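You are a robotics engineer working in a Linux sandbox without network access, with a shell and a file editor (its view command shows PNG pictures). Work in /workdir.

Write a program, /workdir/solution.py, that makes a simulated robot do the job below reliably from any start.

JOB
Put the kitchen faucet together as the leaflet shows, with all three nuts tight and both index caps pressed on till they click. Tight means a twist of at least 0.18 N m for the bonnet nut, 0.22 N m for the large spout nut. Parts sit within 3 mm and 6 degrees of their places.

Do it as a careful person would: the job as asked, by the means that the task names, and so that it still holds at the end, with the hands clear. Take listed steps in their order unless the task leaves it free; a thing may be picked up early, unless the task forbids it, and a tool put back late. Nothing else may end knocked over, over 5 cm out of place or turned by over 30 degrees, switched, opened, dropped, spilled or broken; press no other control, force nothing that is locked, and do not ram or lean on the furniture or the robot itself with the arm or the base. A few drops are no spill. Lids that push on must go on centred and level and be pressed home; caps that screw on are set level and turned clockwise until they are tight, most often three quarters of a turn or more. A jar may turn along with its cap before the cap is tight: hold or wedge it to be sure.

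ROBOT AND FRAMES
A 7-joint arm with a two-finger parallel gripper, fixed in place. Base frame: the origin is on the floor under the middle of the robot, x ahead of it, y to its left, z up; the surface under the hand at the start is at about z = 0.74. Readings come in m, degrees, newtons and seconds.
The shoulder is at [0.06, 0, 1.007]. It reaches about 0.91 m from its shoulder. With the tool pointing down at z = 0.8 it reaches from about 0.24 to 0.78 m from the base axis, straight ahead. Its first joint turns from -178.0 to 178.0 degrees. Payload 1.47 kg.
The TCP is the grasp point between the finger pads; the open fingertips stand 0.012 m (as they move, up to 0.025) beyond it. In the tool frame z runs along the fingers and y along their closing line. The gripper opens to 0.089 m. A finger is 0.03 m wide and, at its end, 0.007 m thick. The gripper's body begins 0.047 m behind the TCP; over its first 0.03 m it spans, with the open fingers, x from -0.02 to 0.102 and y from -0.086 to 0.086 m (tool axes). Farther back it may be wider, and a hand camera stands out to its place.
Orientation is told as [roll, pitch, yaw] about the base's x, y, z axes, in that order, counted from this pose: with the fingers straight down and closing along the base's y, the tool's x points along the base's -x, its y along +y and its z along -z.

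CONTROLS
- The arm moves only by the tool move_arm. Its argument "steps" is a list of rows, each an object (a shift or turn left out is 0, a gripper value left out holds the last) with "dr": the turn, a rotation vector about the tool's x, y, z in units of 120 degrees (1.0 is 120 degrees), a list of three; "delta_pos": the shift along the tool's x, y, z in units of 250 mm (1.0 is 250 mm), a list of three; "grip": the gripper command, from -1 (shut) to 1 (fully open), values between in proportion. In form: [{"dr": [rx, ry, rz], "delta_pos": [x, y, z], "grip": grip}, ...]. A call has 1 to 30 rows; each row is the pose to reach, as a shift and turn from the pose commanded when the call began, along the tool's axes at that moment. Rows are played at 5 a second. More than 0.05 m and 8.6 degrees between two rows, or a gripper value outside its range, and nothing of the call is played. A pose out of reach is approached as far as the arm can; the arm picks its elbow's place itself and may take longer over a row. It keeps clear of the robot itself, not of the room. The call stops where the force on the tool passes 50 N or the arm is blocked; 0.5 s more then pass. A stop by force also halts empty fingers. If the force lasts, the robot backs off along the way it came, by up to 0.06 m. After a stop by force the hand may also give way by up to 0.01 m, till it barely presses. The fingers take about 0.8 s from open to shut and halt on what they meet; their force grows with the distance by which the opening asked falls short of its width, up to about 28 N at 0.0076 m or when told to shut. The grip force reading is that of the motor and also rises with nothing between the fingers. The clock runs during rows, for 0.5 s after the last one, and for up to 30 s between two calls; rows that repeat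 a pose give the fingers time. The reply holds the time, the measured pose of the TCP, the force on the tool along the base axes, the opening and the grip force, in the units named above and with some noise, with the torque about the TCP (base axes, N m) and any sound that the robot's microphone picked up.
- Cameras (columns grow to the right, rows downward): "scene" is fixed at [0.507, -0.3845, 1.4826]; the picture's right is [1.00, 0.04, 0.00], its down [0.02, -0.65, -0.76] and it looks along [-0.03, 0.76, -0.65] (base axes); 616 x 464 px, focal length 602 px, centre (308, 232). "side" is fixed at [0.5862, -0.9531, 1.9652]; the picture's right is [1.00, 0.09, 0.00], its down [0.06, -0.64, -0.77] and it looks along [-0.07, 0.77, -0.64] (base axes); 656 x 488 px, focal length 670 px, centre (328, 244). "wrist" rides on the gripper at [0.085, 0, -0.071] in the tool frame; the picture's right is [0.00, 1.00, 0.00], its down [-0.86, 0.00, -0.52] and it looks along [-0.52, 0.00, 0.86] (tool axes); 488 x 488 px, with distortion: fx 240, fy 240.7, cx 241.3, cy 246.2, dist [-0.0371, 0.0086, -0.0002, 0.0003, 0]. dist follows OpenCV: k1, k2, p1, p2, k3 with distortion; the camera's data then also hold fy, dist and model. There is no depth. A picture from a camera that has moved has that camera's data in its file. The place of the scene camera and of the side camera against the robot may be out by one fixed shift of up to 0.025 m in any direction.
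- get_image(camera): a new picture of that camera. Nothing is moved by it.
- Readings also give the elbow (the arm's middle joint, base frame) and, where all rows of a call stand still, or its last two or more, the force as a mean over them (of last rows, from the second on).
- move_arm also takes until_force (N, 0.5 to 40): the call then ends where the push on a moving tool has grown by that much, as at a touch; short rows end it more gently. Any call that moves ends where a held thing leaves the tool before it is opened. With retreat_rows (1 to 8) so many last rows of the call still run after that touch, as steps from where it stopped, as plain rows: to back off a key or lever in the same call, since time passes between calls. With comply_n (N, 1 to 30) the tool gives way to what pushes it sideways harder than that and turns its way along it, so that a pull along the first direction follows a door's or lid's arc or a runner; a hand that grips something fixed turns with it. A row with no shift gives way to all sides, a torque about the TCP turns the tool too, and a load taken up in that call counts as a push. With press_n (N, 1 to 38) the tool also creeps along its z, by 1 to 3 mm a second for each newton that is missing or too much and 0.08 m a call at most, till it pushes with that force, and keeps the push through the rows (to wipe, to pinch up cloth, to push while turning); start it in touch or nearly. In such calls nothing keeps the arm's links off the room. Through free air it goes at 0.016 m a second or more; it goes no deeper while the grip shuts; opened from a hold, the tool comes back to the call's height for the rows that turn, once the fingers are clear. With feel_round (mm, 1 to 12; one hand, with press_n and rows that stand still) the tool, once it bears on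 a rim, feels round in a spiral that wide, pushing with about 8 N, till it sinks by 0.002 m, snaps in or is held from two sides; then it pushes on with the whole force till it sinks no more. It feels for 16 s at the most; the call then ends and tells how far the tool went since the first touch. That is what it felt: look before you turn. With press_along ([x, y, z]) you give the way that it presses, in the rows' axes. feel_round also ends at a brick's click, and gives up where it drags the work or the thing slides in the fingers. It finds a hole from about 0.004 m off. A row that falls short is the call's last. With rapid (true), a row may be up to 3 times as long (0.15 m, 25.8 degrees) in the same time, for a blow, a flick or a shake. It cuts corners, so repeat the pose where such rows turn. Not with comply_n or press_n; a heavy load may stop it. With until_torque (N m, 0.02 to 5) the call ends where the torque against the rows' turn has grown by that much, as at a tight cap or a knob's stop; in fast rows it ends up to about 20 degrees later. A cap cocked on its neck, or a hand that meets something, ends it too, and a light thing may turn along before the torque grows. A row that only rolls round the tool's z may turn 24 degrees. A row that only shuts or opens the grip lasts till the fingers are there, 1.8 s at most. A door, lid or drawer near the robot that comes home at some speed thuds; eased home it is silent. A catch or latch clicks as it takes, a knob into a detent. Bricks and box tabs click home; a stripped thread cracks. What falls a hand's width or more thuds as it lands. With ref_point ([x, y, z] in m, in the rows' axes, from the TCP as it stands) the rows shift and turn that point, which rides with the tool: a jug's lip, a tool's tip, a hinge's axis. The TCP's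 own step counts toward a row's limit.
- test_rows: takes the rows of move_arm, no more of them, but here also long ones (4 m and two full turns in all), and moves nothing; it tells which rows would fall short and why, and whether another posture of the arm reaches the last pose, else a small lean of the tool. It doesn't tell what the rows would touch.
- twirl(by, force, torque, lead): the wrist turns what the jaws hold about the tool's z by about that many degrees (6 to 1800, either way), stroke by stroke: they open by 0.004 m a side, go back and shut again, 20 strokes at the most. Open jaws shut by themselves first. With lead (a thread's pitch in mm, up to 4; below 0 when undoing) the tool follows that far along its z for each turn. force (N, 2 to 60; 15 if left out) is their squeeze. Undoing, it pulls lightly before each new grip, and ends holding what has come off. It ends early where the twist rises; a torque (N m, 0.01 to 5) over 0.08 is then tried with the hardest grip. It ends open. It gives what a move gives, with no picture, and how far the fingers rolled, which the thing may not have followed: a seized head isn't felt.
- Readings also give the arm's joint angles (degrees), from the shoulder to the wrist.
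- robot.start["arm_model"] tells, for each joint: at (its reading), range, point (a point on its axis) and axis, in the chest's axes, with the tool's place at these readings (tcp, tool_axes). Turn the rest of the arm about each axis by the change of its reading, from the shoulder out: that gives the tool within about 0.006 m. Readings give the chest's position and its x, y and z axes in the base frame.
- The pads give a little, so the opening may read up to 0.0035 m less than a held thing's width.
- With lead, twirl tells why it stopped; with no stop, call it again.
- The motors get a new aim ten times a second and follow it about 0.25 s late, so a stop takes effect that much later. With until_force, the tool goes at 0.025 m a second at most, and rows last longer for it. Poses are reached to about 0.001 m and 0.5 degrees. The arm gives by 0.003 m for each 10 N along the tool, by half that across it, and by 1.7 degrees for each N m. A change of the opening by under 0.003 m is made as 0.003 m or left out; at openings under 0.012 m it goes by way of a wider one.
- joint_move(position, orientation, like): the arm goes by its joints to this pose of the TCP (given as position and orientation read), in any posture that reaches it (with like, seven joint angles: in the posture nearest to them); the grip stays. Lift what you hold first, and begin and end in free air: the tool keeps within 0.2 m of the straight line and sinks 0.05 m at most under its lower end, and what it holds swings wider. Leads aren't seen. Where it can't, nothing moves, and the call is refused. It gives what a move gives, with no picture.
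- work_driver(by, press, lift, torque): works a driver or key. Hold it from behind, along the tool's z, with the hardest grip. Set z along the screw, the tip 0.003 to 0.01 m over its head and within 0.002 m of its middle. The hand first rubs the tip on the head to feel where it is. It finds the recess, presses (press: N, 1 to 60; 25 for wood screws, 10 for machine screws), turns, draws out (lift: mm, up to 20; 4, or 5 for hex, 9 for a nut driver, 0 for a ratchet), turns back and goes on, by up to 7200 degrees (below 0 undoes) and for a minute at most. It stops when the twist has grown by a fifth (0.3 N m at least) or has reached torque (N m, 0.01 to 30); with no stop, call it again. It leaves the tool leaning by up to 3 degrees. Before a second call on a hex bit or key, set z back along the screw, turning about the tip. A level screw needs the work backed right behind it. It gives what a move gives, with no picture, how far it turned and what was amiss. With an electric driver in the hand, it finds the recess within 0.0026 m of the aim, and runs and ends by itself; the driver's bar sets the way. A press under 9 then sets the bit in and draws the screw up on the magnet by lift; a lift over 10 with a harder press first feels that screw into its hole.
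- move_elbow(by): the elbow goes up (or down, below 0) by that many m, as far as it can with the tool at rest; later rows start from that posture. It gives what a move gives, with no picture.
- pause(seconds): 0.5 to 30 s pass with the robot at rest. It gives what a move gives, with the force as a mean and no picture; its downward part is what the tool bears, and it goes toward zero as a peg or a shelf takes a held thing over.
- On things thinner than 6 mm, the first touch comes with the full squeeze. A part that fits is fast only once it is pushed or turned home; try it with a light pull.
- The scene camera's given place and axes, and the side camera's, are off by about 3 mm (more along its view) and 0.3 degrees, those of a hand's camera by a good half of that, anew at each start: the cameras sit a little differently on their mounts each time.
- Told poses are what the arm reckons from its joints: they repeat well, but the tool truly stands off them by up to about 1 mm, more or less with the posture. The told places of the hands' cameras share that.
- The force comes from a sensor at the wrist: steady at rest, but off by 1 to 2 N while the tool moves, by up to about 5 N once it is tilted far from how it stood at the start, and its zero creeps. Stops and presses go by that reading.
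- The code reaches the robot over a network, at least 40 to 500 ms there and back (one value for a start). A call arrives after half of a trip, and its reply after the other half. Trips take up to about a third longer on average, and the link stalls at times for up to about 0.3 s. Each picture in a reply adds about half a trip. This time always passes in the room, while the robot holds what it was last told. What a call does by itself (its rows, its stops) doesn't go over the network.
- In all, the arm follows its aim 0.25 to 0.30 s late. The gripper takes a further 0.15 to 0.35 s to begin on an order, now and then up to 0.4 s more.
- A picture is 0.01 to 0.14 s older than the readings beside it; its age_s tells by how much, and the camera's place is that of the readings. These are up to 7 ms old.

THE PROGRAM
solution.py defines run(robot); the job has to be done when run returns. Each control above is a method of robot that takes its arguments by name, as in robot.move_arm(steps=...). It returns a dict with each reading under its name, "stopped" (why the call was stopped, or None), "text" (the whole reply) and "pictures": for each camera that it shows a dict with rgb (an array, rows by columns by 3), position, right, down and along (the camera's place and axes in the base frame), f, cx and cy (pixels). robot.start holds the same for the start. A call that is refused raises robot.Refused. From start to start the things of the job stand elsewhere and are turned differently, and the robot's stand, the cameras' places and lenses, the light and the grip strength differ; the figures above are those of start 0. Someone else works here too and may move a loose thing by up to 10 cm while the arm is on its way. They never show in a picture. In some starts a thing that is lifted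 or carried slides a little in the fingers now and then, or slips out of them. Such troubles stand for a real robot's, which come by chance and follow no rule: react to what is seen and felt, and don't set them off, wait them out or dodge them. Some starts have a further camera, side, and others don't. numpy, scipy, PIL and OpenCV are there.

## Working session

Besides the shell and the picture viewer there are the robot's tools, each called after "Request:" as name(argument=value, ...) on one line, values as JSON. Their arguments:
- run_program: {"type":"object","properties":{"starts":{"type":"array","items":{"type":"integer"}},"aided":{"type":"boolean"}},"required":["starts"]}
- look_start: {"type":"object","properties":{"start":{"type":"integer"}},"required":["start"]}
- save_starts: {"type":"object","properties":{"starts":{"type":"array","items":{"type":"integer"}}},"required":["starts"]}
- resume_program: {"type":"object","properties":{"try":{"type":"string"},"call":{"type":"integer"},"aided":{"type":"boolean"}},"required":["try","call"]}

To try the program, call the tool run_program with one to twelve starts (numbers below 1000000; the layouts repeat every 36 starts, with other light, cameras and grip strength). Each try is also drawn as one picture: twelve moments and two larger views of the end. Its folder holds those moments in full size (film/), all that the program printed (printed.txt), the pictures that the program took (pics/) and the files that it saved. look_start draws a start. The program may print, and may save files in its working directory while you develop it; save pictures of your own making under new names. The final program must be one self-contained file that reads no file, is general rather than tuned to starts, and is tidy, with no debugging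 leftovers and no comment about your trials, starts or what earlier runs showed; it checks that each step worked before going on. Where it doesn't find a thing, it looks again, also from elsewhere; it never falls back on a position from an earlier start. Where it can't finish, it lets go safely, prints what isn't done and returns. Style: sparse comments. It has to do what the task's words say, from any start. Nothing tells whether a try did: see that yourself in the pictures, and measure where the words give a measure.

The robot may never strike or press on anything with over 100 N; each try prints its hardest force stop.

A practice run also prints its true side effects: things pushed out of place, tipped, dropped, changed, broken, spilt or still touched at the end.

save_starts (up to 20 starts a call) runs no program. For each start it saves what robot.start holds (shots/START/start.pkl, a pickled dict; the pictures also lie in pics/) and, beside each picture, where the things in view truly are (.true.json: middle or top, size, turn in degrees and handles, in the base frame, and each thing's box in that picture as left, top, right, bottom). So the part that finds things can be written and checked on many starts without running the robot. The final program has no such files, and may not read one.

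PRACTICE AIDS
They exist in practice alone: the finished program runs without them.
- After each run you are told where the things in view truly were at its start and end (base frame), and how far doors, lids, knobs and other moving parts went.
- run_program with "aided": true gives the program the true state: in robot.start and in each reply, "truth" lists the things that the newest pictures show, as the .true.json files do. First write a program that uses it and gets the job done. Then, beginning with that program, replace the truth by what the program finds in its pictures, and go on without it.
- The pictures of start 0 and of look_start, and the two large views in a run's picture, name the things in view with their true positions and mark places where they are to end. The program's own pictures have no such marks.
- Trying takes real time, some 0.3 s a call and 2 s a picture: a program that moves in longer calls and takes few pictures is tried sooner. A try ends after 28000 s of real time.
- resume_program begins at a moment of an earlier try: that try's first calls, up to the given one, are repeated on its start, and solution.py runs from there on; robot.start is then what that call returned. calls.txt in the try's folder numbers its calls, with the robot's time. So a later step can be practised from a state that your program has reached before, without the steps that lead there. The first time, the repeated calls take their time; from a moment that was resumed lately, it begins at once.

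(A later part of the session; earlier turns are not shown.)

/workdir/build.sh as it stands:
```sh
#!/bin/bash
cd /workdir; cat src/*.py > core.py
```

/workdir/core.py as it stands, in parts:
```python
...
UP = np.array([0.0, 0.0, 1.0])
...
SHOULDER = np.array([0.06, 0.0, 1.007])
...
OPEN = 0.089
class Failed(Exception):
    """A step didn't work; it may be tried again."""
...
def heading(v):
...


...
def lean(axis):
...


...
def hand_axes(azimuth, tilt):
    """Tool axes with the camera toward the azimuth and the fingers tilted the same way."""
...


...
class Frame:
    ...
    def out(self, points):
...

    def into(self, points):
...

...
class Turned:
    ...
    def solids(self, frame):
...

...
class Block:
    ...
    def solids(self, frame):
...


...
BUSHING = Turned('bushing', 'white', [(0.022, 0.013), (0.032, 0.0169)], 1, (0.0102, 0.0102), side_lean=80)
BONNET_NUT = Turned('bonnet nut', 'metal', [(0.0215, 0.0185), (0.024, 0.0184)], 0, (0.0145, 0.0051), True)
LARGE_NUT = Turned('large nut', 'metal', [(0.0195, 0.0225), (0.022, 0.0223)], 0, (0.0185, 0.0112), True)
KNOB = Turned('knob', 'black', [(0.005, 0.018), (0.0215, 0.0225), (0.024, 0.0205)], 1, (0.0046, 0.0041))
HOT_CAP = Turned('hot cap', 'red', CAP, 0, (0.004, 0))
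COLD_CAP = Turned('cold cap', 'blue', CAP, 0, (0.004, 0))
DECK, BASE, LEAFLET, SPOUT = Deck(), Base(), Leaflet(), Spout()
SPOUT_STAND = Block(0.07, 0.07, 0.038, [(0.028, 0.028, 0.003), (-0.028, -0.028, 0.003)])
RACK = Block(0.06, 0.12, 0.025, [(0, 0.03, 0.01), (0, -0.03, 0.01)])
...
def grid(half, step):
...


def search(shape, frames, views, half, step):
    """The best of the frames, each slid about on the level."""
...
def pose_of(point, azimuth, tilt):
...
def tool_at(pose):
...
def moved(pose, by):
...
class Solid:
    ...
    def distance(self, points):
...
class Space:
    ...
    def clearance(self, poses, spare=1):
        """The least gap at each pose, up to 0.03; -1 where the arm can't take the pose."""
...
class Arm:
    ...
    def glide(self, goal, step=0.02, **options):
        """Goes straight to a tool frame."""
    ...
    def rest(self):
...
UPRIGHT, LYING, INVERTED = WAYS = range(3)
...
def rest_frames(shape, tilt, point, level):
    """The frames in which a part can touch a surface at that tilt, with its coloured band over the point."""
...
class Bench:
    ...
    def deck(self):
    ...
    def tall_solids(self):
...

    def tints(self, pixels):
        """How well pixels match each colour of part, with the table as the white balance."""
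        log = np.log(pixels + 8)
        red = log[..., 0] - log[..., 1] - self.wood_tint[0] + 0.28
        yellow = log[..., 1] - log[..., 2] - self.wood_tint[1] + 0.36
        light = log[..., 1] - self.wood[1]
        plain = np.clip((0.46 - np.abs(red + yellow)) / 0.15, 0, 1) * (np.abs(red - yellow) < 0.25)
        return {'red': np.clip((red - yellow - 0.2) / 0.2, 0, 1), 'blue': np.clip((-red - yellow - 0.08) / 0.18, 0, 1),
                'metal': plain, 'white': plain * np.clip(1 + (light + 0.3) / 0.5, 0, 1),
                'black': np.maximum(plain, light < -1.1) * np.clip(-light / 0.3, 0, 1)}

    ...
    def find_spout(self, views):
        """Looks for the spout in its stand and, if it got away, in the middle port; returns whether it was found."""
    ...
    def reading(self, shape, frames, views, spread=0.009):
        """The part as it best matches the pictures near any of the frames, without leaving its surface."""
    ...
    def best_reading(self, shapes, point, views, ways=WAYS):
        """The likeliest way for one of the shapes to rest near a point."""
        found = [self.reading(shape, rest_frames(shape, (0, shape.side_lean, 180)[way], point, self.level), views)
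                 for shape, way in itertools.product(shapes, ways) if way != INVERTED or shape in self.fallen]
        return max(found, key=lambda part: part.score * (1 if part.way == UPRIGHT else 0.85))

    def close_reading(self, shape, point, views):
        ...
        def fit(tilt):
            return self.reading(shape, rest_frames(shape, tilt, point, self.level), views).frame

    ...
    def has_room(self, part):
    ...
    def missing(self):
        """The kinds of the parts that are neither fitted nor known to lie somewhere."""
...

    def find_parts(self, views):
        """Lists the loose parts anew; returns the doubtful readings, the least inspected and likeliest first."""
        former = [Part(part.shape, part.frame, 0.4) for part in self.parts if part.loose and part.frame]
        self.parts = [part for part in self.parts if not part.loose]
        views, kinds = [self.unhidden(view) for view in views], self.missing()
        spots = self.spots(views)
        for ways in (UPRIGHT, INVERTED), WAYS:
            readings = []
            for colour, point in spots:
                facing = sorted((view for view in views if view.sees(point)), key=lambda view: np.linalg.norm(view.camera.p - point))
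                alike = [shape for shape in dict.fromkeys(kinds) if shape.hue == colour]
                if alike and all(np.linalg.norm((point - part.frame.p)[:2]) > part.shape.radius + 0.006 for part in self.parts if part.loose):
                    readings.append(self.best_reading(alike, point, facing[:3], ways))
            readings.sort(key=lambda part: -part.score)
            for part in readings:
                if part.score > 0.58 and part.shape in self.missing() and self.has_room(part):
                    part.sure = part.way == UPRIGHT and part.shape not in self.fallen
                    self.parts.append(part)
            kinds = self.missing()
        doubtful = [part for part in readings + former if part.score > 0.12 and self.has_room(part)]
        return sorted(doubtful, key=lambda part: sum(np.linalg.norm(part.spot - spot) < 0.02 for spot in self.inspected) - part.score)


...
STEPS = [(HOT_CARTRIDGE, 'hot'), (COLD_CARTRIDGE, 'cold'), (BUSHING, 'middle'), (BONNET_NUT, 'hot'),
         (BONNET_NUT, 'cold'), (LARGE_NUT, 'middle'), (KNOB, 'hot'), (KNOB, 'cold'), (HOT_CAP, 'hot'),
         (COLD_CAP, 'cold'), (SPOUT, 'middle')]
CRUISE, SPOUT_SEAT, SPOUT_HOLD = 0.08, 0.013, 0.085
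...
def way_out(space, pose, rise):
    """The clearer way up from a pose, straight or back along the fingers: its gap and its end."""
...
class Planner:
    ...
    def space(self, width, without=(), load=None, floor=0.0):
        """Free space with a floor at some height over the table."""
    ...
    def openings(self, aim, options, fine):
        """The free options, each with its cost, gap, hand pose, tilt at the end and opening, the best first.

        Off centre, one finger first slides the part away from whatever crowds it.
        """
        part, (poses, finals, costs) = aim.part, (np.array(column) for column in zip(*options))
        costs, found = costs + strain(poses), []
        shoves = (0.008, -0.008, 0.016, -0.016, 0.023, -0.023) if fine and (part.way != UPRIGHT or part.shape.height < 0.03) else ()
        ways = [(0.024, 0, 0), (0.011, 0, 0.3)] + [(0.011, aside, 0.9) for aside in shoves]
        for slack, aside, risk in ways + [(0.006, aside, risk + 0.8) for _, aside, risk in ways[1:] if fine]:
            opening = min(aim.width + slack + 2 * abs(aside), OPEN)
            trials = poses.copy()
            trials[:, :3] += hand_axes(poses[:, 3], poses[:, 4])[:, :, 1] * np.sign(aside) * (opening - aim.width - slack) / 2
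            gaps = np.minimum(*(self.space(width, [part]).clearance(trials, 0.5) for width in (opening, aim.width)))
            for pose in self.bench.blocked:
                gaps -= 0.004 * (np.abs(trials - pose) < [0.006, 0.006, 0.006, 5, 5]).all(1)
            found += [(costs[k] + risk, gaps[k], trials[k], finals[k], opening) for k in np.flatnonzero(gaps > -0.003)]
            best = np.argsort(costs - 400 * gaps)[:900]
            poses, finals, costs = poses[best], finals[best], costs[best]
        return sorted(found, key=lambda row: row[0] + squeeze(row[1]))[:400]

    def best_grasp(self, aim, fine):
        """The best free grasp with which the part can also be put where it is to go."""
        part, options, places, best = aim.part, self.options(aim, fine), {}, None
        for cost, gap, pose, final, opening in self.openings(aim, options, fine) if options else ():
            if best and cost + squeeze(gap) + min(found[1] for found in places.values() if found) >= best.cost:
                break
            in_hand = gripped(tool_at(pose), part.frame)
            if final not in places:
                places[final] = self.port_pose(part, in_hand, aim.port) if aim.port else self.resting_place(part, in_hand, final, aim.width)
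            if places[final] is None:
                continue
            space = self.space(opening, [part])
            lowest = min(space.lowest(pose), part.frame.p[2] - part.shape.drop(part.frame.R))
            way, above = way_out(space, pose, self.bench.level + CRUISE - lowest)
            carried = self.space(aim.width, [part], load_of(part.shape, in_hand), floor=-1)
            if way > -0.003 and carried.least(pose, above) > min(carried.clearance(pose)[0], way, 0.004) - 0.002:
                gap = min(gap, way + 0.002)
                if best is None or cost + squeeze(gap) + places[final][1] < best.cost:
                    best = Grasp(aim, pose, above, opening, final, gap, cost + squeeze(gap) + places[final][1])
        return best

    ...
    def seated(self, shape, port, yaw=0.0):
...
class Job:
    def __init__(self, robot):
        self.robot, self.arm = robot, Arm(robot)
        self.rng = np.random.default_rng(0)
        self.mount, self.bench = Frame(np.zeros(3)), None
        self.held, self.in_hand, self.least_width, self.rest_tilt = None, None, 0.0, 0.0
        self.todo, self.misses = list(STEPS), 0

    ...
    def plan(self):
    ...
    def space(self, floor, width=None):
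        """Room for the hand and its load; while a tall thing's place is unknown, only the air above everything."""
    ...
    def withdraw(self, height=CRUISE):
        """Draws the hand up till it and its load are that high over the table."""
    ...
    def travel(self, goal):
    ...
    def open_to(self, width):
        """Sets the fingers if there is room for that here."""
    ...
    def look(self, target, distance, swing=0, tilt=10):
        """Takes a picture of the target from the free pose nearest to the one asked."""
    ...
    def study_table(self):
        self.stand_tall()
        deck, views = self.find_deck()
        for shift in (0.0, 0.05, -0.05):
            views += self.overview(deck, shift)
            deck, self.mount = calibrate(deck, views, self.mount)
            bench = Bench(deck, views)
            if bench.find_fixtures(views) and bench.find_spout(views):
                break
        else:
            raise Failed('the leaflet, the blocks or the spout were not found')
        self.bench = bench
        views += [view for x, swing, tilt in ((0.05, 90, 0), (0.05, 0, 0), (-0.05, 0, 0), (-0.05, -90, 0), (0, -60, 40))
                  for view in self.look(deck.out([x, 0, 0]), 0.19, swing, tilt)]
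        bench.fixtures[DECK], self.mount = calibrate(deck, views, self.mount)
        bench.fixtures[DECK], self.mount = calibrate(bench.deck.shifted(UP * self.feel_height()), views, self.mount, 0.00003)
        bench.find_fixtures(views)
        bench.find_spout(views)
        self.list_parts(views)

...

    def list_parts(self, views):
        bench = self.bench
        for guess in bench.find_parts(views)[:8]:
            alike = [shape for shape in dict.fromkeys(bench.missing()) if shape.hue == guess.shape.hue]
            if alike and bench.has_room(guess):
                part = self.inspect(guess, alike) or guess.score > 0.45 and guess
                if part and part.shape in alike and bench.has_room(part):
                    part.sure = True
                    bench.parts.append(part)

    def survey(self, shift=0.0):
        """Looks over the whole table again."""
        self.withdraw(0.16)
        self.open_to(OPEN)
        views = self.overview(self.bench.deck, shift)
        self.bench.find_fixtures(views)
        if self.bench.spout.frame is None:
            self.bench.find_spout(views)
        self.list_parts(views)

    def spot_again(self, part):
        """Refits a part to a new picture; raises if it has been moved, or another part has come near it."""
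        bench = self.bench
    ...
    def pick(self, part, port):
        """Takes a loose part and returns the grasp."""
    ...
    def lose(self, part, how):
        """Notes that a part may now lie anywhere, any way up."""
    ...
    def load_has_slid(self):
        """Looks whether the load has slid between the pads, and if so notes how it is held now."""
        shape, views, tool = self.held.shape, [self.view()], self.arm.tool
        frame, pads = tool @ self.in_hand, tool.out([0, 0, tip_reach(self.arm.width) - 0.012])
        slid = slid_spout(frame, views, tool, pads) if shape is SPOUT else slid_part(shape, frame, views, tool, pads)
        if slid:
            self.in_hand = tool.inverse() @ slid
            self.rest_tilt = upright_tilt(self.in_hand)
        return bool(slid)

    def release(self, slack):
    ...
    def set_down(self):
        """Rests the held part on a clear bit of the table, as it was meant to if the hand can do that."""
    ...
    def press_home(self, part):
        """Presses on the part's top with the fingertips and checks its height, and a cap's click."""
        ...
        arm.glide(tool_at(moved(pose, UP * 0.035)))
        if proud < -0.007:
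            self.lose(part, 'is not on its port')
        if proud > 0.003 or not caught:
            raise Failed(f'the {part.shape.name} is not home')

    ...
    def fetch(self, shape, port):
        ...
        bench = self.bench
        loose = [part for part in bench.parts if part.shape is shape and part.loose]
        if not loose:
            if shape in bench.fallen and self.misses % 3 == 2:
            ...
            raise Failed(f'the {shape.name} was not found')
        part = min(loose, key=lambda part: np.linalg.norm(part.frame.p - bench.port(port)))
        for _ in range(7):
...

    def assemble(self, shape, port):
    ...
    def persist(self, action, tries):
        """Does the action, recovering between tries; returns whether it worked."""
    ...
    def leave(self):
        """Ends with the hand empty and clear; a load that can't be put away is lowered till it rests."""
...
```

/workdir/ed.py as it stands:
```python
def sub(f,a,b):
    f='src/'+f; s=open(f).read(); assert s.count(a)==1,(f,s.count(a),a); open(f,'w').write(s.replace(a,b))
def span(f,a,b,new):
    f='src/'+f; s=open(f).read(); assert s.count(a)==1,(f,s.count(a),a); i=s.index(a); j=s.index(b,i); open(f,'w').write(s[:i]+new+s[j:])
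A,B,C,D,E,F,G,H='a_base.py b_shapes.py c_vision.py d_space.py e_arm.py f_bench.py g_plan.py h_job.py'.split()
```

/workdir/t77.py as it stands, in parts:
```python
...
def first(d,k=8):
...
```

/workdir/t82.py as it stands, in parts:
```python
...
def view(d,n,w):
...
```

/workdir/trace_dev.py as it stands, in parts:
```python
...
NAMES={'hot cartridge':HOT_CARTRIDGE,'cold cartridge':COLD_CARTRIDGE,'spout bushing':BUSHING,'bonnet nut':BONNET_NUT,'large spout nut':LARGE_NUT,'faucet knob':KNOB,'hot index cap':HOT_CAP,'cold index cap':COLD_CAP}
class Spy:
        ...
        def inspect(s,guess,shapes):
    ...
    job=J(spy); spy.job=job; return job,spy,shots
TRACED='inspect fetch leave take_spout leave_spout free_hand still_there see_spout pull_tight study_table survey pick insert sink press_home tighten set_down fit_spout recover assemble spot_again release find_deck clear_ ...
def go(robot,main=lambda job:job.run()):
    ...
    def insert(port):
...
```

```bash
cd /workdir; cat src/d_space.py src/e_arm.py; cat dev.py | head -80
```

```text
# ---------------------------------------------------------------- free space
# A hand pose for planning is (x, y, z, azimuth, tilt); the closing line stays level.

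CUBE_EDGES = np.array([np.roll(point, k) for k in range(3) for point in itertools.product((1, -1), (1, -1), np.linspace(-1, 1, 25))])


def pose_of(point, azimuth, tilt):
    radial = heading(point - SHOULDER)
    return np.r_[point, radial + wrap(azimuth - radial), tilt]


def tool_at(pose):
    return Frame(pose[:3], hand_axes(pose[3], pose[4]))


def pose_near(tool):
    ahead = np.cross(UP, tool.R[:, 1])
    return pose_of(tool.p, heading(ahead), np.degrees(np.arctan2(tool.axis @ ahead, -tool.axis[2])))


def moved(pose, by):
    return pose + np.r_[by, 0, 0]


def between(a, b, step=0.008, angle=3.0):
    span = max(np.linalg.norm((b - a)[:3]) / step, np.abs(b - a)[3:].sum() / angle)
    return np.linspace(a, b, int(span) + 2)


def hand_balls(width):
    """The gripper, its camera and the flange as rows of x, y, z, radius."""
    tip, half = tip_reach(width), width / 2
    side = [(x, half + 0.0035, tip - z, 0.0038) for x in (-0.0117, -0.004, 0.004, 0.0117) for z in (0.0035, 0.011)]
    side += [(x, half + 0.007, tip - z, 0.007) for x in (-0.0085, 0, 0.0085) for z in (0.022, 0.035)]
    side += [(0, half + 0.014, tip - 0.048, 0.016), (0, half + 0.026, tip - 0.061, 0.012)]
    swing = np.arcsin((half - 0.009) / 0.055)
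    side += [(0, 0.035 + arm * np.sin(swing + bend), -0.091 + arm * np.cos(swing + bend), 0.0105)
             for arm, bend in ((0.048, 0.42), (0.03, 0.6))]
    side += [(0, 0.033, -0.066, 0.022), (0, 0.011, -0.066, 0.022), (0, 0.025, -0.095, 0.031), (0, 0.018, -0.125, 0.04),
             (0, 0.045, -0.17, 0.013)]
    side += [(-0.044, 0.006, z, 0.014) for z in (-0.086, -0.103, -0.12)]
    side += [(x, 0.007, z, 0.009) for x, z in ((0.0825, -0.08), (0.0935, -0.0735), (0.099, -0.083), (0.088, -0.09))]
    middle = [(0, 0, -0.165, 0.052), (0, 0, -0.205, 0.05), (0, 0, -0.25, 0.058), (0.068, 0, -0.098, 0.01), (0.05, 0, -0.11, 0.01)]
    return np.r_[side, np.array(side) * [1, -1, 1, 1], middle]


def elbow_and_wrist(poses):
    """Where the arm's joints lie with the elbow up, and how far the wrist is from the shoulder."""
    upper, fore = 0.2976, 0.3511
    along = hand_axes(poses[:, 3], poses[:, 4])[:, :, 2]
    flange = poses[:, :3] - 0.247 * along
    inward = SHOULDER - flange
    wrist = flange + 0.076 * unit(inward - (inward * along).sum(1)[:, None] * along)
    stretch = np.linalg.norm(wrist - SHOULDER, axis=1)[:, None]
    out = (wrist - SHOULDER) / stretch
    ahead = (stretch ** 2 + upper ** 2 - fore ** 2) / (2 * stretch)
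    rise = np.sqrt(np.maximum(upper ** 2 - ahead ** 2, 0))
    return SHOULDER + ahead * out + rise * unit(UP - out[:, 2:] * out), wrist, stretch[:, 0]


def within_reach(poses, spare):
    """Whether the arm takes the poses neither stretched out nor with a straight or flipped wrist."""
    elbow, wrist, stretch = elbow_and_wrist(poses)
    fingers, forearm = hand_axes(poses[:, 3], poses[:, 4])[:, :, 2], unit(wrist - elbow)
    side = unit(np.cross(UP, wrist - SHOULDER))
    under = unit(np.cross(side, forearm) - 0.227 * forearm)
    down, aside = (fingers * under).sum(1), np.abs((fingers * side).sum(1))
    bent = (np.hypot(down, aside) > 0.2 + 0.08 * spare) & (down > (0.15 * spare - 0.55) * aside)
    swing = np.abs(poses[:, 3] - heading(poses[:, :3] - SHOULDER))
    return bent & (swing < 171 - 0.6 * np.abs(poses[:, 4]) - 4 * spare) & (stretch > 0.22) & (stretch < 0.647 - 0.002 * spare)


class Solid:
    """A box, or with two half sizes a cylinder, about the origin of a frame."""

    def __init__(self, frame, *half):
        self.frame, self.half = frame, np.array(half)
        self.top = self.rims()[:, 2].max()

    def distance(self, points):
        q = np.abs(self.frame.into(points))
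        if len(self.half) == 2:
            q = np.stack([np.hypot(q[..., 0], q[..., 1]), q[..., 2]], -1)
        q -= self.half
        return np.linalg.norm(np.maximum(q, 0), axis=-1) + np.minimum(q.max(-1), 0)

    def rims(self, margin=0.0):
        half = self.half + margin
        return self.frame.out(np.r_[ring(*half, 12), -ring(*half, 12)] if len(half) == 2 else CUBE_EDGES * half)


class Space:
    """Room for the hand at one opening, with what it carries, among solids."""

    def __init__(self, solids, width, load=None, floor=-1.0):
        self.solids, self.floor = solids, floor
        self.balls = hand_balls(width) if load is None else np.r_[hand_balls(width), load]

    def clearance(self, poses, spare=1):
        """The least gap at each pose, up to 0.03; -1 where the arm can't take the pose."""
        poses = np.atleast_2d(poses)
        axes = hand_axes(poses[:, 3], poses[:, 4])
        hand = poses[:, None, :3] + self.balls[:, :3] @ axes.transpose(0, 2, 1)
        elbow, wrist, _ = elbow_and_wrist(poses)
        forearm = wrist[:, None] + np.c_[[0, 0.2, 0.4]] * (elbow - wrist)[:, None]
        centres, radii = np.concatenate([hand, forearm], 1), np.r_[self.balls[:, 3], 0.068, 0.06, 0.06]
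        lows = centres[..., 2] - radii
        gaps = np.where(within_reach(poses, spare) & (lows.min(1) > self.floor), 0.03, -1.0)
        for solid in self.solids:
            near = (gaps > -1) & (lows.min(1) < solid.top + 0.03)
            if near.any():
                low = lows[near].min(0) < solid.top + 0.03
                gaps[near] = np.minimum(gaps[near], (solid.distance(centres[near][:, low]) - radii[low]).min(1))
        return gaps

    def lowest(self, pose):
        return (tool_at(pose).out(self.balls[:, :3])[:, 2] - self.balls[:, 3]).min()

    def least(self, *poses):
        """The least gap along straight moves through the poses."""
        return self.clearance(np.concatenate([between(a, b) for a, b in zip(poses, poses[1:])]), 0).min()

    def route(self, start, goal, rng, margin=0.018):
        """Poses to pass on the way to the goal, found by growing a tree from each end."""
        ends, weights = np.array([start, goal]), np.array([1, 1, 1, 0.002, 0.003])
        allowed = np.clip(self.clearance(ends, 0) - 0.002, -0.005, margin)

        def free(a, b):
            poses = between(a, b, 0.015, 5.0)
            away = np.linalg.norm((poses[:, None] - ends) * weights, axis=2)
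            needed = np.minimum((allowed + 0.15 * away).min(1), margin)
            return ((self.clearance(poses, 0) >= needed) | (away.min(1) < 0.008)).all()

        def pulled_taut(path):
            for share, k in itertools.product((0.5, 0.4, 0.3, 0.2, 0.1), range(1, len(path) - 1)):
                for aim in (path[k - 1] + path[k + 1]) / 2, path[k - 1], path[k + 1]:
                    via = path[k] + share * (aim - path[k])
                    if free(path[k - 1], via) and free(via, path[k + 1]):
                        path[k] = via
            return path[1:]

        if free(start, goal):
            return [goal]
        trees = [[[start]], [[goal]]]
        for attempt in range(900):
            point = start[:3] + rng.uniform(-0.1, 1.1) * (goal - start)[:3] + rng.normal(0, 0.03 + attempt / 4000, 3)
            point[2] = rng.uniform(ends[:, 2].min(), min(ends[:, 2].max() + 0.04 + attempt / 400, 1.2))
            turn = start[3:] + rng.uniform(0, 1, 2) * (goal - start)[3:] + rng.normal(0, min(attempt / 4, 30), 2)
            via = np.r_[point, turn[0], np.clip(turn[1], -50, 62)]
            if self.clearance(via)[0] < margin:
                continue
            grown = []
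            for tree in trees:
                nearest = min(tree, key=lambda path: np.linalg.norm((path[-1] - via) * weights))
                if free(nearest[-1], via):
                    tree.append(nearest + [via])
                    grown.append(tree[-1])
            if len(grown) == 2:
                rest, path = grown[0][1:] + grown[1][-2::-1], [start]
                while rest:
                    k = next((k for k in range(len(rest) - 1, 0, -1) if free(path[-1], rest[k])), 0)
                    path.append(rest[k])
                    rest = rest[k + 1:]
                return pulled_taut(path)
        raise Failed('no free way for the hand')


# ---------------------------------------------------------------- the arm

class Arm:
    """Tool frames here include the offset between the arm's readings and the hand camera's."""

    def __init__(self, robot):
        self.robot, self.sounds = robot, []
        self.offset, self.offsets = np.zeros(3), []
        self.note(robot.start)

    def note(self, reply):
        turn = Rotation.from_euler('xyz', reply['orientation'], degrees=True).as_matrix()
        self.tool = Frame(reply['position'] + self.offset, turn @ TOOL_AT_ZERO)
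        self.force, self.torque = np.array(reply['force']), np.array(reply['ft_torque'])
        self.width, self.joints = reply['width'], np.array(reply['joint angles'])
        self.elbow, self.stopped, self.text = np.array(reply['elbow']), reply['stopped'], reply['text']
        self.sounds += [row for row in self.text.splitlines() if row.startswith('heard')]

    @property
    def pose(self):
        return pose_near(self.tool)

    def play(self, frames, **options):
        """Passes through tool frames until they are done or the arm is stopped."""
        for first in range(0, len(frames), 30):
            rows = []
            for frame in frames[first:first + 30]:
                step = self.tool.inverse() @ frame
                rows.append({'delta_pos': (step.p / 0.25).tolist(),
                             'dr': (Rotation.from_matrix(step.R).as_rotvec(degrees=True) / 120).tolist()})
            self.note(self.robot.move_arm(steps=rows, **options))
            if self.stopped or 'out of reach' in self.text:
                break

    def glide(self, goal, step=0.02, **options):
        """Goes straight to a tool frame."""
        shift = goal.p - self.tool.p
        turn = Rotation.from_matrix(goal.R @ self.tool.R.T).as_rotvec(degrees=True)
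        n = int(max(np.linalg.norm(shift) / step, np.linalg.norm(turn) / 6)) + 1
        frames = [Frame(self.tool.p + shift * k / n, spin(turn, k / n) @ self.tool.R) for k in range(1, n + 1)]
        self.play(frames + frames[-1:], **options)

    def turn(self, centre, degrees, **options):
        """Turns clockwise about an upright axis."""
        angles = np.linspace(0, degrees, int(abs(degrees) / 7.6) + 2)[1:]
        self.play([self.tool.turned(spin(UP, -angle), centre) for angle in angles], **options)

    def follow(self, path, pace=1.0):
        for goal in path:
            self.play([tool_at(pose) for pose in between(self.pose, goal, 0.04 * pace, 7.0)[1:]])
            if self.stopped:
                raise Failed(f'the arm was stopped: {self.stopped}')
            if np.linalg.norm(self.tool.p - goal[:3]) > 0.006 or np.abs(self.pose - goal)[3:].max() > 3:
                raise Failed('the arm fell short')

    def grip(self, width):
        self.note(self.robot.move_arm(steps=[{'grip': float(np.clip(2 * width / OPEN - 1, -1, 1))}]))

    def press(self, force, rows=10, **options):
        down = (-UP @ self.tool.R).tolist()
        self.note(self.robot.move_arm(steps=[{}] * rows, press_n=force, press_along=down, **options))

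    def ease(self):
        if self.force[2] > 3:
            self.press(1, 8, comply_n=1)

    def rest(self):
        self.note(self.robot.pause(seconds=0.5))

    def raise_elbow(self):
        sag = elbow_and_wrist(self.pose[None])[0][0, 2] - self.elbow[2]
        if sag > 0.02:
            self.note(self.robot.move_elbow(by=float(sag)))

    def unwind(self, pose):
        tool = tool_at(pose)
        radial = heading(tool.p - SHOULDER)
        angles = Rotation.from_matrix(tool.R @ TOOL_AT_ZERO).as_euler('xyz', degrees=True)
        like = [float(radial), 0, 0, 110, 0, 80, float(radial - pose[3])]
        self.note(self.robot.joint_move(position=tool.p.tolist(), orientation=angles.tolist(), like=like))

    def picture(self):
        picture = self.robot.get_image(camera='wrist')['pictures']['wrist']
        told = self.tool.shifted(-self.offset)
        self.offsets.append(picture['position'] - told.out(EYE))
        self.offset = np.median(self.offsets, axis=0)
        self.tool = told.shifted(self.offset)
        return picture
import sys; sys.path.insert(0,'/workdir')
from core import *
def true_deck(T):
    S=[t for t in T if 'goose' in t['name']][0]; R=spin(UP,S['yaw'])
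    return Frame(np.r_[(R@[-0.279,0.04,0]+S['centre'])[:2],.74],R)
import pickle,glob,time
from tools import save,grid as tile,up
np.set_printoptions(suppress=True,linewidth=200,precision=4)
def load(d):
    D=pickle.load(open(d+'/data.pkl','rb')); V=[]
    for c in D['views']:
        v=View(c,Frame(c['p'],c['R']),c['w']); v.tag=c['tag']; v.rgb=c['rgb']; V.append(v)
    return Frame(*D['deck']).shifted([0,0,.078]),D['truth'],V
def draw(v,items,centre=None,half=50,s=3):
    im=up(v.rgb,s).copy()
    for sh,fr in items:
        for u in v.edges(sh,fr)[1]: cv2.circle(im,tuple(np.rint((u+.5)*s-.5).astype(int).tolist()),1,(0,255,0),-1)
    if centre is None: return im
    u=((v.pixels(centre))*s).astype(int).clip(0,488*s); h=half*s
    return np.pad(im,((h,h),(h,h),(0,0)))[u[1]:u[1]+2*h,u[0]:u[0]+2*h]
def loadc(d):
    _,T,V=load(d); p,R,mp,mR=pickle.load(open(d+'/cal.pkl','rb'))
    for v in V: v.correct(Frame(mp,mR))
    return Frame(p,R),T,V
NAMES={'hot cartridge':HOT_CARTRIDGE,'cold cartridge':COLD_CARTRIDGE,'spout bushing':BUSHING,'bonnet nut':BONNET_NUT,'large spout nut':LARGE_NUT,'faucet knob':KNOB,'hot index cap':HOT_CAP,'cold index cap':COLD_CAP}
def true_parts(T):
    return [(NAMES[t['name']],Frame(t['centre'],spin(UP,t['yaw'])),t) for t in T if t['name'] in NAMES]
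def shots(d,keep=lambda c:True):
    V=[]
    for c in pickle.load(open(d+'/shots.pkl','rb')):
        if not keep(c): continue
        v=View(c['pic'],Frame(c['p'],c['R']),c['w']); v.correct(Frame(*c['mount'])); v.rgb=c['pic']['rgb']; v.c=c; v.tag=c['tag']; v.n=c['n']; v.tool=Frame(c['p'],c['R']); V.append(v)
    return V
def label(im,t):
    im=im.copy(); cv2.putText(im,t,(3,14),0,.45,(0,0,0),3); cv2.putText(im,t,(3,14),0,.45,(255,255,0),1); return im
```

```bash
cd /workdir; grep -l "dropped" runs/*/printed.txt | head -40; grep -hE "^(hot|cold|spout b|bonnet|large|faucet k)" $(grep -l "^dropped" runs/*/printed.txt) | awk '{print}' | python3 -c "
import sys,re
for l in sys.stdin:
    m=re.search(r'\[(.*)\]',l)
    if m:
        x,y,z=map(float,m[1].split())
        if z>35 : print(l.strip())
"; df -h /workdir | tail -1; du -sh runs
```

```text
runs/021_start36/printed.txt
runs/021_start38/printed.txt
runs/021_start39/printed.txt
runs/021_start42/printed.txt
runs/021_start46/printed.txt
runs/021_start48/printed.txt
runs/021_start50/printed.txt
runs/021_start57/printed.txt
runs/021_start61/printed.txt
runs/021_start65/printed.txt
hot cartridge [-97.  57.  46.] 118
/dev/vda        252G   18G   64G  22% /
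15G	runs
```

```bash
cd /workdir; python3 t79.py; cat src/a_base.py
```

```text
"""Assembles the kitchen faucet: cartridges, bushing, nuts, knobs, caps, spout."""
import copy
import functools
import itertools

import cv2
import numpy as np
from scipy.ndimage import map_coordinates, maximum_filter
from scipy.optimize import least_squares
from scipy.spatial.transform import Rotation

UP = np.array([0.0, 0.0, 1.0])
TOOL_AT_ZERO = np.diag([-1.0, 1.0, -1.0])
SHOULDER = np.array([0.06, 0.0, 1.007])
EYE = np.array([0.085, 0.0, -0.0713])
OPEN = 0.089


class Failed(Exception):
    """A step didn't work; it may be tried again."""


def unit(v):
    return v / np.linalg.norm(v, axis=-1, keepdims=True)


def spin(axis, degrees):
    return Rotation.from_rotvec(np.multiply.outer(degrees, axis), degrees=True).as_matrix()


def heading(v):
    return np.degrees(np.arctan2(v[..., 1], v[..., 0]))


def wrap(degrees, period=360):
    return (degrees + period / 2) % period - period / 2


def lean(axis):
    return np.degrees(np.arccos(np.clip(axis[2], -1, 1)))


def ring(radius, z=0.0, n=36):
    a = np.arange(n) * 2 * np.pi / n
    return np.c_[radius * np.cos(a), radius * np.sin(a), np.full(n, z)]


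def hand_axes(azimuth, tilt):
    """Tool axes with the camera toward the azimuth and the fingers tilted the same way."""
    return spin(UP, azimuth) @ np.diag([1.0, -1.0, -1.0]) @ spin([0, 1, 0], tilt)


def tip_reach(width):
    """How far the fingertips stand beyond the TCP."""
    return np.sqrt(0.055 ** 2 - (width / 2 - 0.009) ** 2) - 0.030


class Frame:
    def __init__(self, p, R=np.eye(3)):
        self.p, self.R = np.array(p, float), np.array(R, float)

    def out(self, points):
        return np.asarray(points) @ self.R.T + self.p

    def into(self, points):
        return (np.asarray(points) - self.p) @ self.R

    def __matmul__(self, other):
        return Frame(self.out(other.p), self.R @ other.R)

    def inverse(self):
        return Frame(-self.p @ self.R, self.R.T)

    def shifted(self, by):
        return Frame(self.p + by, self.R)

    def turned(self, rotation, about):
        return Frame(about + rotation @ (self.p - about), rotation @ self.R)

    @property
    def axis(self):
        return self.R[:, 2]

    @property
    def yaw(self):
        return heading(self.R[:, 0])Traceback (most recent call last):
  File "/workdir/t79.py", line 4, in <module>
    L=open(d+'/log.txt').read().splitlines()
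      ~~~~^^^^^^^^^^^^^^
FileNotFoundError: [Errno 2] No such file or directory: 'runs/036_start252/log.txt'
```

```bash
cd /workdir; time python3 t78.py 2>&1 | cut -c1-170; sed -i "s/    L=open(d+'\/log.txt').read().splitlines()/    try: L=open(d+'\/log.txt').read().splitlines()\n    except: continue/" t79.py; python3 t79.py
```

```text
015_start0 large nut pick # 466 tcp [ -63 -129  106] -> [([-62, -127, 10], 0)]
015_start0 large nut assemble # 466 tcp [ -63 -129  106] -> [([-62, -127, 10], 0)]
019_start42 hot cartridge pick # 39 tcp [-105 -131  136] -> [([-105, -132, 35], 0)]
019_start42 cold cap recover # 687 tcp [102   1 170] -> [([1848, -1374, -733], 90)]
020_start20 large nut pick # 416 tcp [ 127 -142  106] -> [([135, -128, 10], 0)]
020_start23 cold cap pick # 633 tcp [   4 -146   92] -> [([1, -114, 7], 180)]
020_start27 bonnet nut insert # 118 tcp [-34 -77 142] -> [([-216, -153, 11], 0), ([-21, -105, 11], 0)]
020_start27 knob insert # 604 tcp [-136   -8  169] -> [([-179, -10, 14], 171), ([209, 11, 11], 0)]
020_start27 knob set_down # 725 tcp [  30 -114  115] -> [([-306, -429, -729], 180)]
024_start102 knob pick # 557 tcp [-103 -119  106] -> [([-104, -123, 12], 0), ([136, -88, 12], 0)]
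024_start103 hot cartridge pick # 45 tcp [ -76 -187  130] -> [([-79, -197, 37], 0)]
024_start103 knob insert # 633 tcp [-304  -90  122] -> [([-359, -114, 87], 0), ([276, -163, 12], 0)]
024_start103 cold cap insert # 783 tcp [174 -50 179] -> [([90, -154, 9], 90)]
024_start105 hot cartridge pick # 44 tcp [-234  -14  136] -> [([-236, -18, 35], 0)]
024_start105 hot cartridge insert # 81 tcp [-148   -7  156] -> [([-202, -44, 13], 81)]
024_start107 knob insert # 587 tcp [ -41 -115  132] -> [([-208, -186, 11], 0), ([-34, -150, 11], 0)]
024_start107 cold cap insert # 705 tcp [ 213 -150  154] -> [([304, -47, 8], 90)]
024_start130 knob pick # 623 tcp [172 -79 108] -> [([168, -76, 12], 0)]
028_start203 knob insert # 646 tcp [-171  -87  135] -> [([-203, -85, 22], 90)]
028_start203 hot cap insert # 735 tcp [ 175 -144  158] -> [([260, -119, 7], 0)]
028_start209 bonnet nut pick # 161 tcp [  58 -184  104] -> [([48, -178, 12], 0), ([214, 28, 12], 0)]
028_start213 hot cartridge pick # 52 tcp [-234  -14  144] -> [([-213, -26, 13], 81)]
028_start213 bonnet nut insert # 347 tcp [127 -36 163] -> [([138, -86, 17], 90)]
033_start215 knob insert # 670 tcp [ -77 -101  127] -> [([-99, -95, 22], 90)]
033_start215 cold cap insert # 827 tcp [175 -82 162] -> [([236, -126, 7], 180)]
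034_start227 bonnet nut pick # 136 tcp [ -79 -139  106] -> [([-79, -137, 11], 0), ([198, -61, 11], 0)]
034_start227 cold cap pick # 690 tcp [310 115  93] -> [([307, 123, 8], 88)]
034_start228 knob pick # 574 tcp [-258 -162  106] -> [([-263, -163, 11], 0), ([204, -80, 11], 0)]
034_start230 knob pick # 600 tcp [-305 -170  106] -> [([-300, -169, 12], 0)]
034_start235 large nut insert # 469 tcp [ 67 -69 124] -> [([89, -103, 11], 0)]
035_start238 bonnet nut pick # 138 tcp [-188 -143  106] -> [([-187, -143, 11], 0), ([52, -173, 11], 0)]
035_start238 knob pick # 656 tcp [174 -79 108] -> [([165, -95, 11], 0)]
035_start243 knob pick # 588 tcp [-373  -31  107] -> [([-364, -34, 12], 0), ([209, 9, 12], 0)]
035_start248 hot cartridge pick # 52 tcp [-188  -79  138] -> [([-126, -92, 15], 81)]
037_start256 bushing sink # 112 tcp [  1   1 112] -> []
037_start256 large nut insert # 523 tcp [ 71 -64 143] -> [([54, -92, 24], 90)]
037_start256 large nut insert # 586 tcp [-147 -114  115] -> [([-173, -145, 12], 0)]
cartridge 100 med -0.2 [(-1.8, 26, 2, '035_start251'), (-1.6, 26, 2, '035_start248'), (-1.5, 26, 2, '028_start208')] [(0.8, 26, 2, '035_start242'), (0.9, 26, 2, '033_start214'), (1.4, 26, 2, '033_start218')] Counter({26: 100})
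bushing 50 med -0.0 [(-1.5, 16, 1, '035_start248'), (-1.5, 16, 1, '035_start251'), (-1.3, 16, 1, '034_start237')] [(0.8, 16, 1, '035_start243'), (1.0, 16, 1, '028_start208'), (1.8, 16, 1, '035_start242')] Counter({16: 50})
knob 100 med -0.2 [(-1.4, 16, 1, '035_start239'), (-1.4, 16, 1, '035_start245'), (-1.4, 16, 1, '035_start248')] [(1.1, 16, 1, '034_start236'), (1.3, 16, 1, '034_start235'), (1.4, 16, 1, '033_start218')] Counter({16: 100})
cap 101 med -0.5 [(-3.5, 26, 2, '035_start251'), (-2.9, 16, 1, '035_start248'), (-2.6, 26, 2, '028_start203')] [(0.8, 26, 2, '034_start226'), (0.8, 26, 2, '034_start236'), (0.9, 16, 1, '028_start206')] Counter({26: 72, 16: 28, 38: 1})
real	0m2.310s
user	0m0.737s
sys	0m1.472s
```

```bash
cd /workdir; cp -r src tmp/src_bak_5; cat > /tmp/e1.py <<'EOF'
from ed import *
# fix 1
sub(G,"""        shoves = (0.008, -0.008, 0.016, -0.016, 0.023, -0.023) if fine and (part.way != UPRIGHT or part.shape.height < 0.03) else ()
""","""        slides = fine and not aim.port and (part.way != UPRIGHT or part.shape.height < 0.03)
        shoves = (0.008, -0.008, 0.016, -0.016, 0.023, -0.023) if slides else ()
""")
sub(G,"way_out(space, pose, self.bench.level + CRUISE - lowest)","way_out(space, pose, max(self.bench.level + CRUISE - lowest, 0.045))")
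# fix 2
sub(H,"""        if slid:
            self.in_hand""","""        if slid and slid.axis @ frame.axis < 0.99:
            raise Failed(f'the {shape.name} has shifted in the fingers')
        if slid:
            self.in_hand""")
# fix 3a
sub(H,"self.todo, self.misses = list(STEPS), 0","self.todo, self.misses, self.groping = list(STEPS), 0, False")
span(H,"        loose = [part for part in bench.parts if part.shape is shape and part.loose]\n","        part = min(loose","""        self.groping = shape in bench.strays() and not self.groping
        if self.groping:
            # It may have dropped right onto its port; the next step feels for it there.
            bench.parts.append(self.plan.seated(shape, port))
            return bench.parts[-1]
        loose = [part for part in bench.parts if part.shape is shape and part.loose]
        if not loose:
            raise Failed(f'the {shape.name} was not found')
""")
sub(H,"""        if proud < -0.007:
            self.lose(part, 'is not on its port')
        if proud > 0.003 or not caught:
""","""        if proud < -0.007 or not caught:
            self.lose(part, 'is not on its port')
        if proud > 0.003:
""")
# fix 3b
sub(F,"""    def tints(self, pixels):""","""    def floor(self, point):
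        \"\"\"The height of the table, or of what stands on it, under a point.\"\"\"
        column = np.linspace(point, np.r_[point[:2], self.level], 200)
        inside = np.min([solid.distance(column) for solid in self.tall_solids()], axis=0) < 0
        return column[inside.argmax() or -1, 2]

    def tints(self, pixels):""")
sub(F,"""        found = [self.reading(shape, rest_frames(shape, (0, shape.side_lean, 180)[way], point, self.level), views)
""","""        floor = self.floor(point)
        found = [self.reading(shape, rest_frames(shape, (0, shape.side_lean, 180)[way], point, floor), views)
""")
sub(F,"rest_frames(shape, tilt, point, self.level), views).frame","rest_frames(shape, tilt, point, self.floor(point)), views).frame")
sub(F,"""    def find_parts(self, views):""","""    def strays(self):
        return [shape for shape in dict.fromkeys(self.missing()) if shape in self.fallen]

    def perched(self, fixture, views):
        \"\"\"Readings of strayed parts on top of a fixture, the likeliest first.\"\"\"
        frame, readings = self.fixtures[fixture], []
        for point in frame.out(grid(0.1397, 0.0127)) + UP * 0.065:
            if fixture.solids(frame)[0].distance(np.r_[point[:2], self.level + 0.01]) < 0:
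                facing = sorted(views, key=lambda view: np.linalg.norm(view.camera.p - point))[:2]
                readings.append(self.best_reading(self.strays(), point, facing))
        return sorted(readings, key=lambda part: -part.score)

    def find_parts(self, views):""")
EOF
PYTHONPATH=/workdir python3 /tmp/e1.py; ./build.sh; python3 -c "import core"
```

```text
(no output)
```

```bash
cd /workdir; cat > /tmp/e2.py <<'EOF'
from ed import *
span(F,"    def perched(self, fixture, views):","    def find_parts(self, views):","""    def perched(self, fixture, x, views):
        \"\"\"Readings of the strayed parts on top of a fixture, about that place along it, the likeliest first.\"\"\"
        frame = self.fixtures[fixture]
        points = frame.out(grid(0.0762, 0.0127) + [x, 0, 0.065])
        over = fixture.solids(frame)[0].distance(points * [1, 1, 0] + UP * (self.level + 0.01)) < 0
        return sorted((self.best_reading(self.strays(), point, views) for point in points[over]), key=lambda part: -part.score)

""")
span(H,"    def list_parts(self, views):","    def survey(","""    def confirm(self, guesses):
        \"\"\"Lists those of the guesses that prove to be missing parts.\"\"\"
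        bench = self.bench
        for guess in guesses:
            alike = [shape for shape in dict.fromkeys(bench.missing()) if shape.hue == guess.shape.hue]
            if alike and bench.has_room(guess):
                part = self.inspect(guess, alike) or guess.score > 0.45 and guess
                if part and part.shape in alike and bench.has_room(part):
                    part.sure = True
                    bench.parts.append(part)

    def search_tops(self):
        \"\"\"Looks for fallen parts on the faucet and the wooden blocks.\"\"\"
        bench = self.bench
        for fixture, x in (DECK, -0.0762), (DECK, 0.0762), (RACK, 0), (SPOUT_STAND, 0):
            if bench.strays():
                target = bench.fixtures[fixture].out([x, 0, 0])
                views = self.look(target, 0.22, -50) + self.look(target, 0.22, 50)
                self.confirm([guess for guess in bench.perched(fixture, x, views)[:1] if guess.score > 0.4])

""")
sub(H,"""        bench.find_spout(views)
        self.list_parts(views)
""","""        bench.find_spout(views)
        self.confirm(bench.find_parts(views)[:8])
""")
sub(H,"""            self.bench.find_spout(views)
        self.list_parts(views)
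""","""            self.bench.find_spout(views)
        self.confirm(self.bench.find_parts(views)[:8])
        if self.groping:
            self.search_tops()
""")
EOF
PYTHONPATH=/workdir python3 /tmp/e2.py; ./build.sh; cat >> trace_dev.py <<'EOF'

def perch(job):
    """let parts go on top of the fixtures, look for them there and take them off again"""
    spy=job.robot; rng=np.random.default_rng(int(abs(spy.start['pictures']['scene']['position'][0])*1e6)); job.study_table(); B=job.bench; arm=job.arm
    for st in STEPS[:2]: job.persist(lambda:job.assemble(*st),4)
    for shape in (BONNET_NUT,HOT_CAP,BUSHING,KNOB,LARGE_NUT,COLD_CAP):
        L=[p for p in B.parts if p.shape is shape and p.loose and p.frame]
        if not L: continue
        part=L[0]
        try:
            job.pick(part,None); tilt=job.rest_tilt
            for _ in range(60):
                fx=[DECK,DECK,DECK,RACK,SPOUT_STAND][rng.integers(5)]; F=B.fixtures[fx]; h=fx.solids(F)[0].half
                pt=F.out([rng.uniform(-1,1)*(h[0]-.005),rng.uniform(-1,1)*(h[1]-.008),.065]); fl=B.floor(pt)
                if fl>B.level+.06: continue
                t=tilt+rng.choice([0,0,25,45]); az=heading(pt-SHOULDER)+rng.uniform(-90,90)
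                pose=pose_of(np.r_[pt[:2],fl+part.shape.radius+rng.uniform(.012,.03)]-hand_axes(az,t)@job.in_hand.p,az,t)
                if job.space(-1,arm.width+.015).clearance(np.array([pose,moved(pose,UP*.04),moved(pose,UP*.08)])).min()>.004: break
            else: job.set_down(); continue
            job.travel(moved(pose,UP*.08)); arm.glide(tool_at(pose),until_force=4); job.release(.015); arm.rest(); job.withdraw(.16)
            try: job.lose(part,'let go')
            except Failed: pass
            job.open_to(OPEN); B.parts.remove(part); job.look(pt-UP*.05,.25)
            name=[k for k,v in NAMES.items() if v is shape][0]; T=min([t for t in spy.truth if t['name']==name],key=lambda t:np.linalg.norm(t['centre']-pt),default=None)
            up=T and T['centre'][2]-B.level>.03
            print('--',shape.name,'#%d'%spy.n,T and ((B.deck.into(T['centre'])*1e3+[0,0,78]).round(),round(T['tilt'])),'UP' if up else '',end=' ')
            if up:
                t0=time.process_time(); job.search_tops(); print('cpu',round(time.process_time()-t0),end=' ')
                if B.strays(): print('NOT FOUND'); B.fallen.discard(shape); continue
                part=B.parts[-1]; print('err %.1f tilt %d'%(np.linalg.norm(part.frame.p-T['centre'])*1e3,lean(part.frame.axis)),end=' ')
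                job.pick(part,None); job.set_down(); print('taken')
            else: print(); job.survey()
        except Failed as e:
            print('FAIL',e); job.persist(job.recover,1)
    job.leave()
EOF
python3 - <<'EOF'
import re
s=open('/workdir/trace_dev.py').read()
s=s.replace("TRACED='inspect","""_pe=core.Bench.perched
def _per(s,*a):
    r=_pe(s,*a); print('[%s]'%' '.join('%.2f'%p.score for p in r[:1]),end=' '); return r
core.Bench.perched=_per
TRACED='search_tops inspect""")
open('/workdir/trace_dev.py','w').write(s)
EOF
cat > solution.py <<'EOF'
import sys; sys.path.insert(0,'/workdir')
import trace_dev
def run(robot):
    trace_dev.go(robot,trace_dev.perch)
EOF
python3 -c "import trace_dev"
```

```text
(no output)
```

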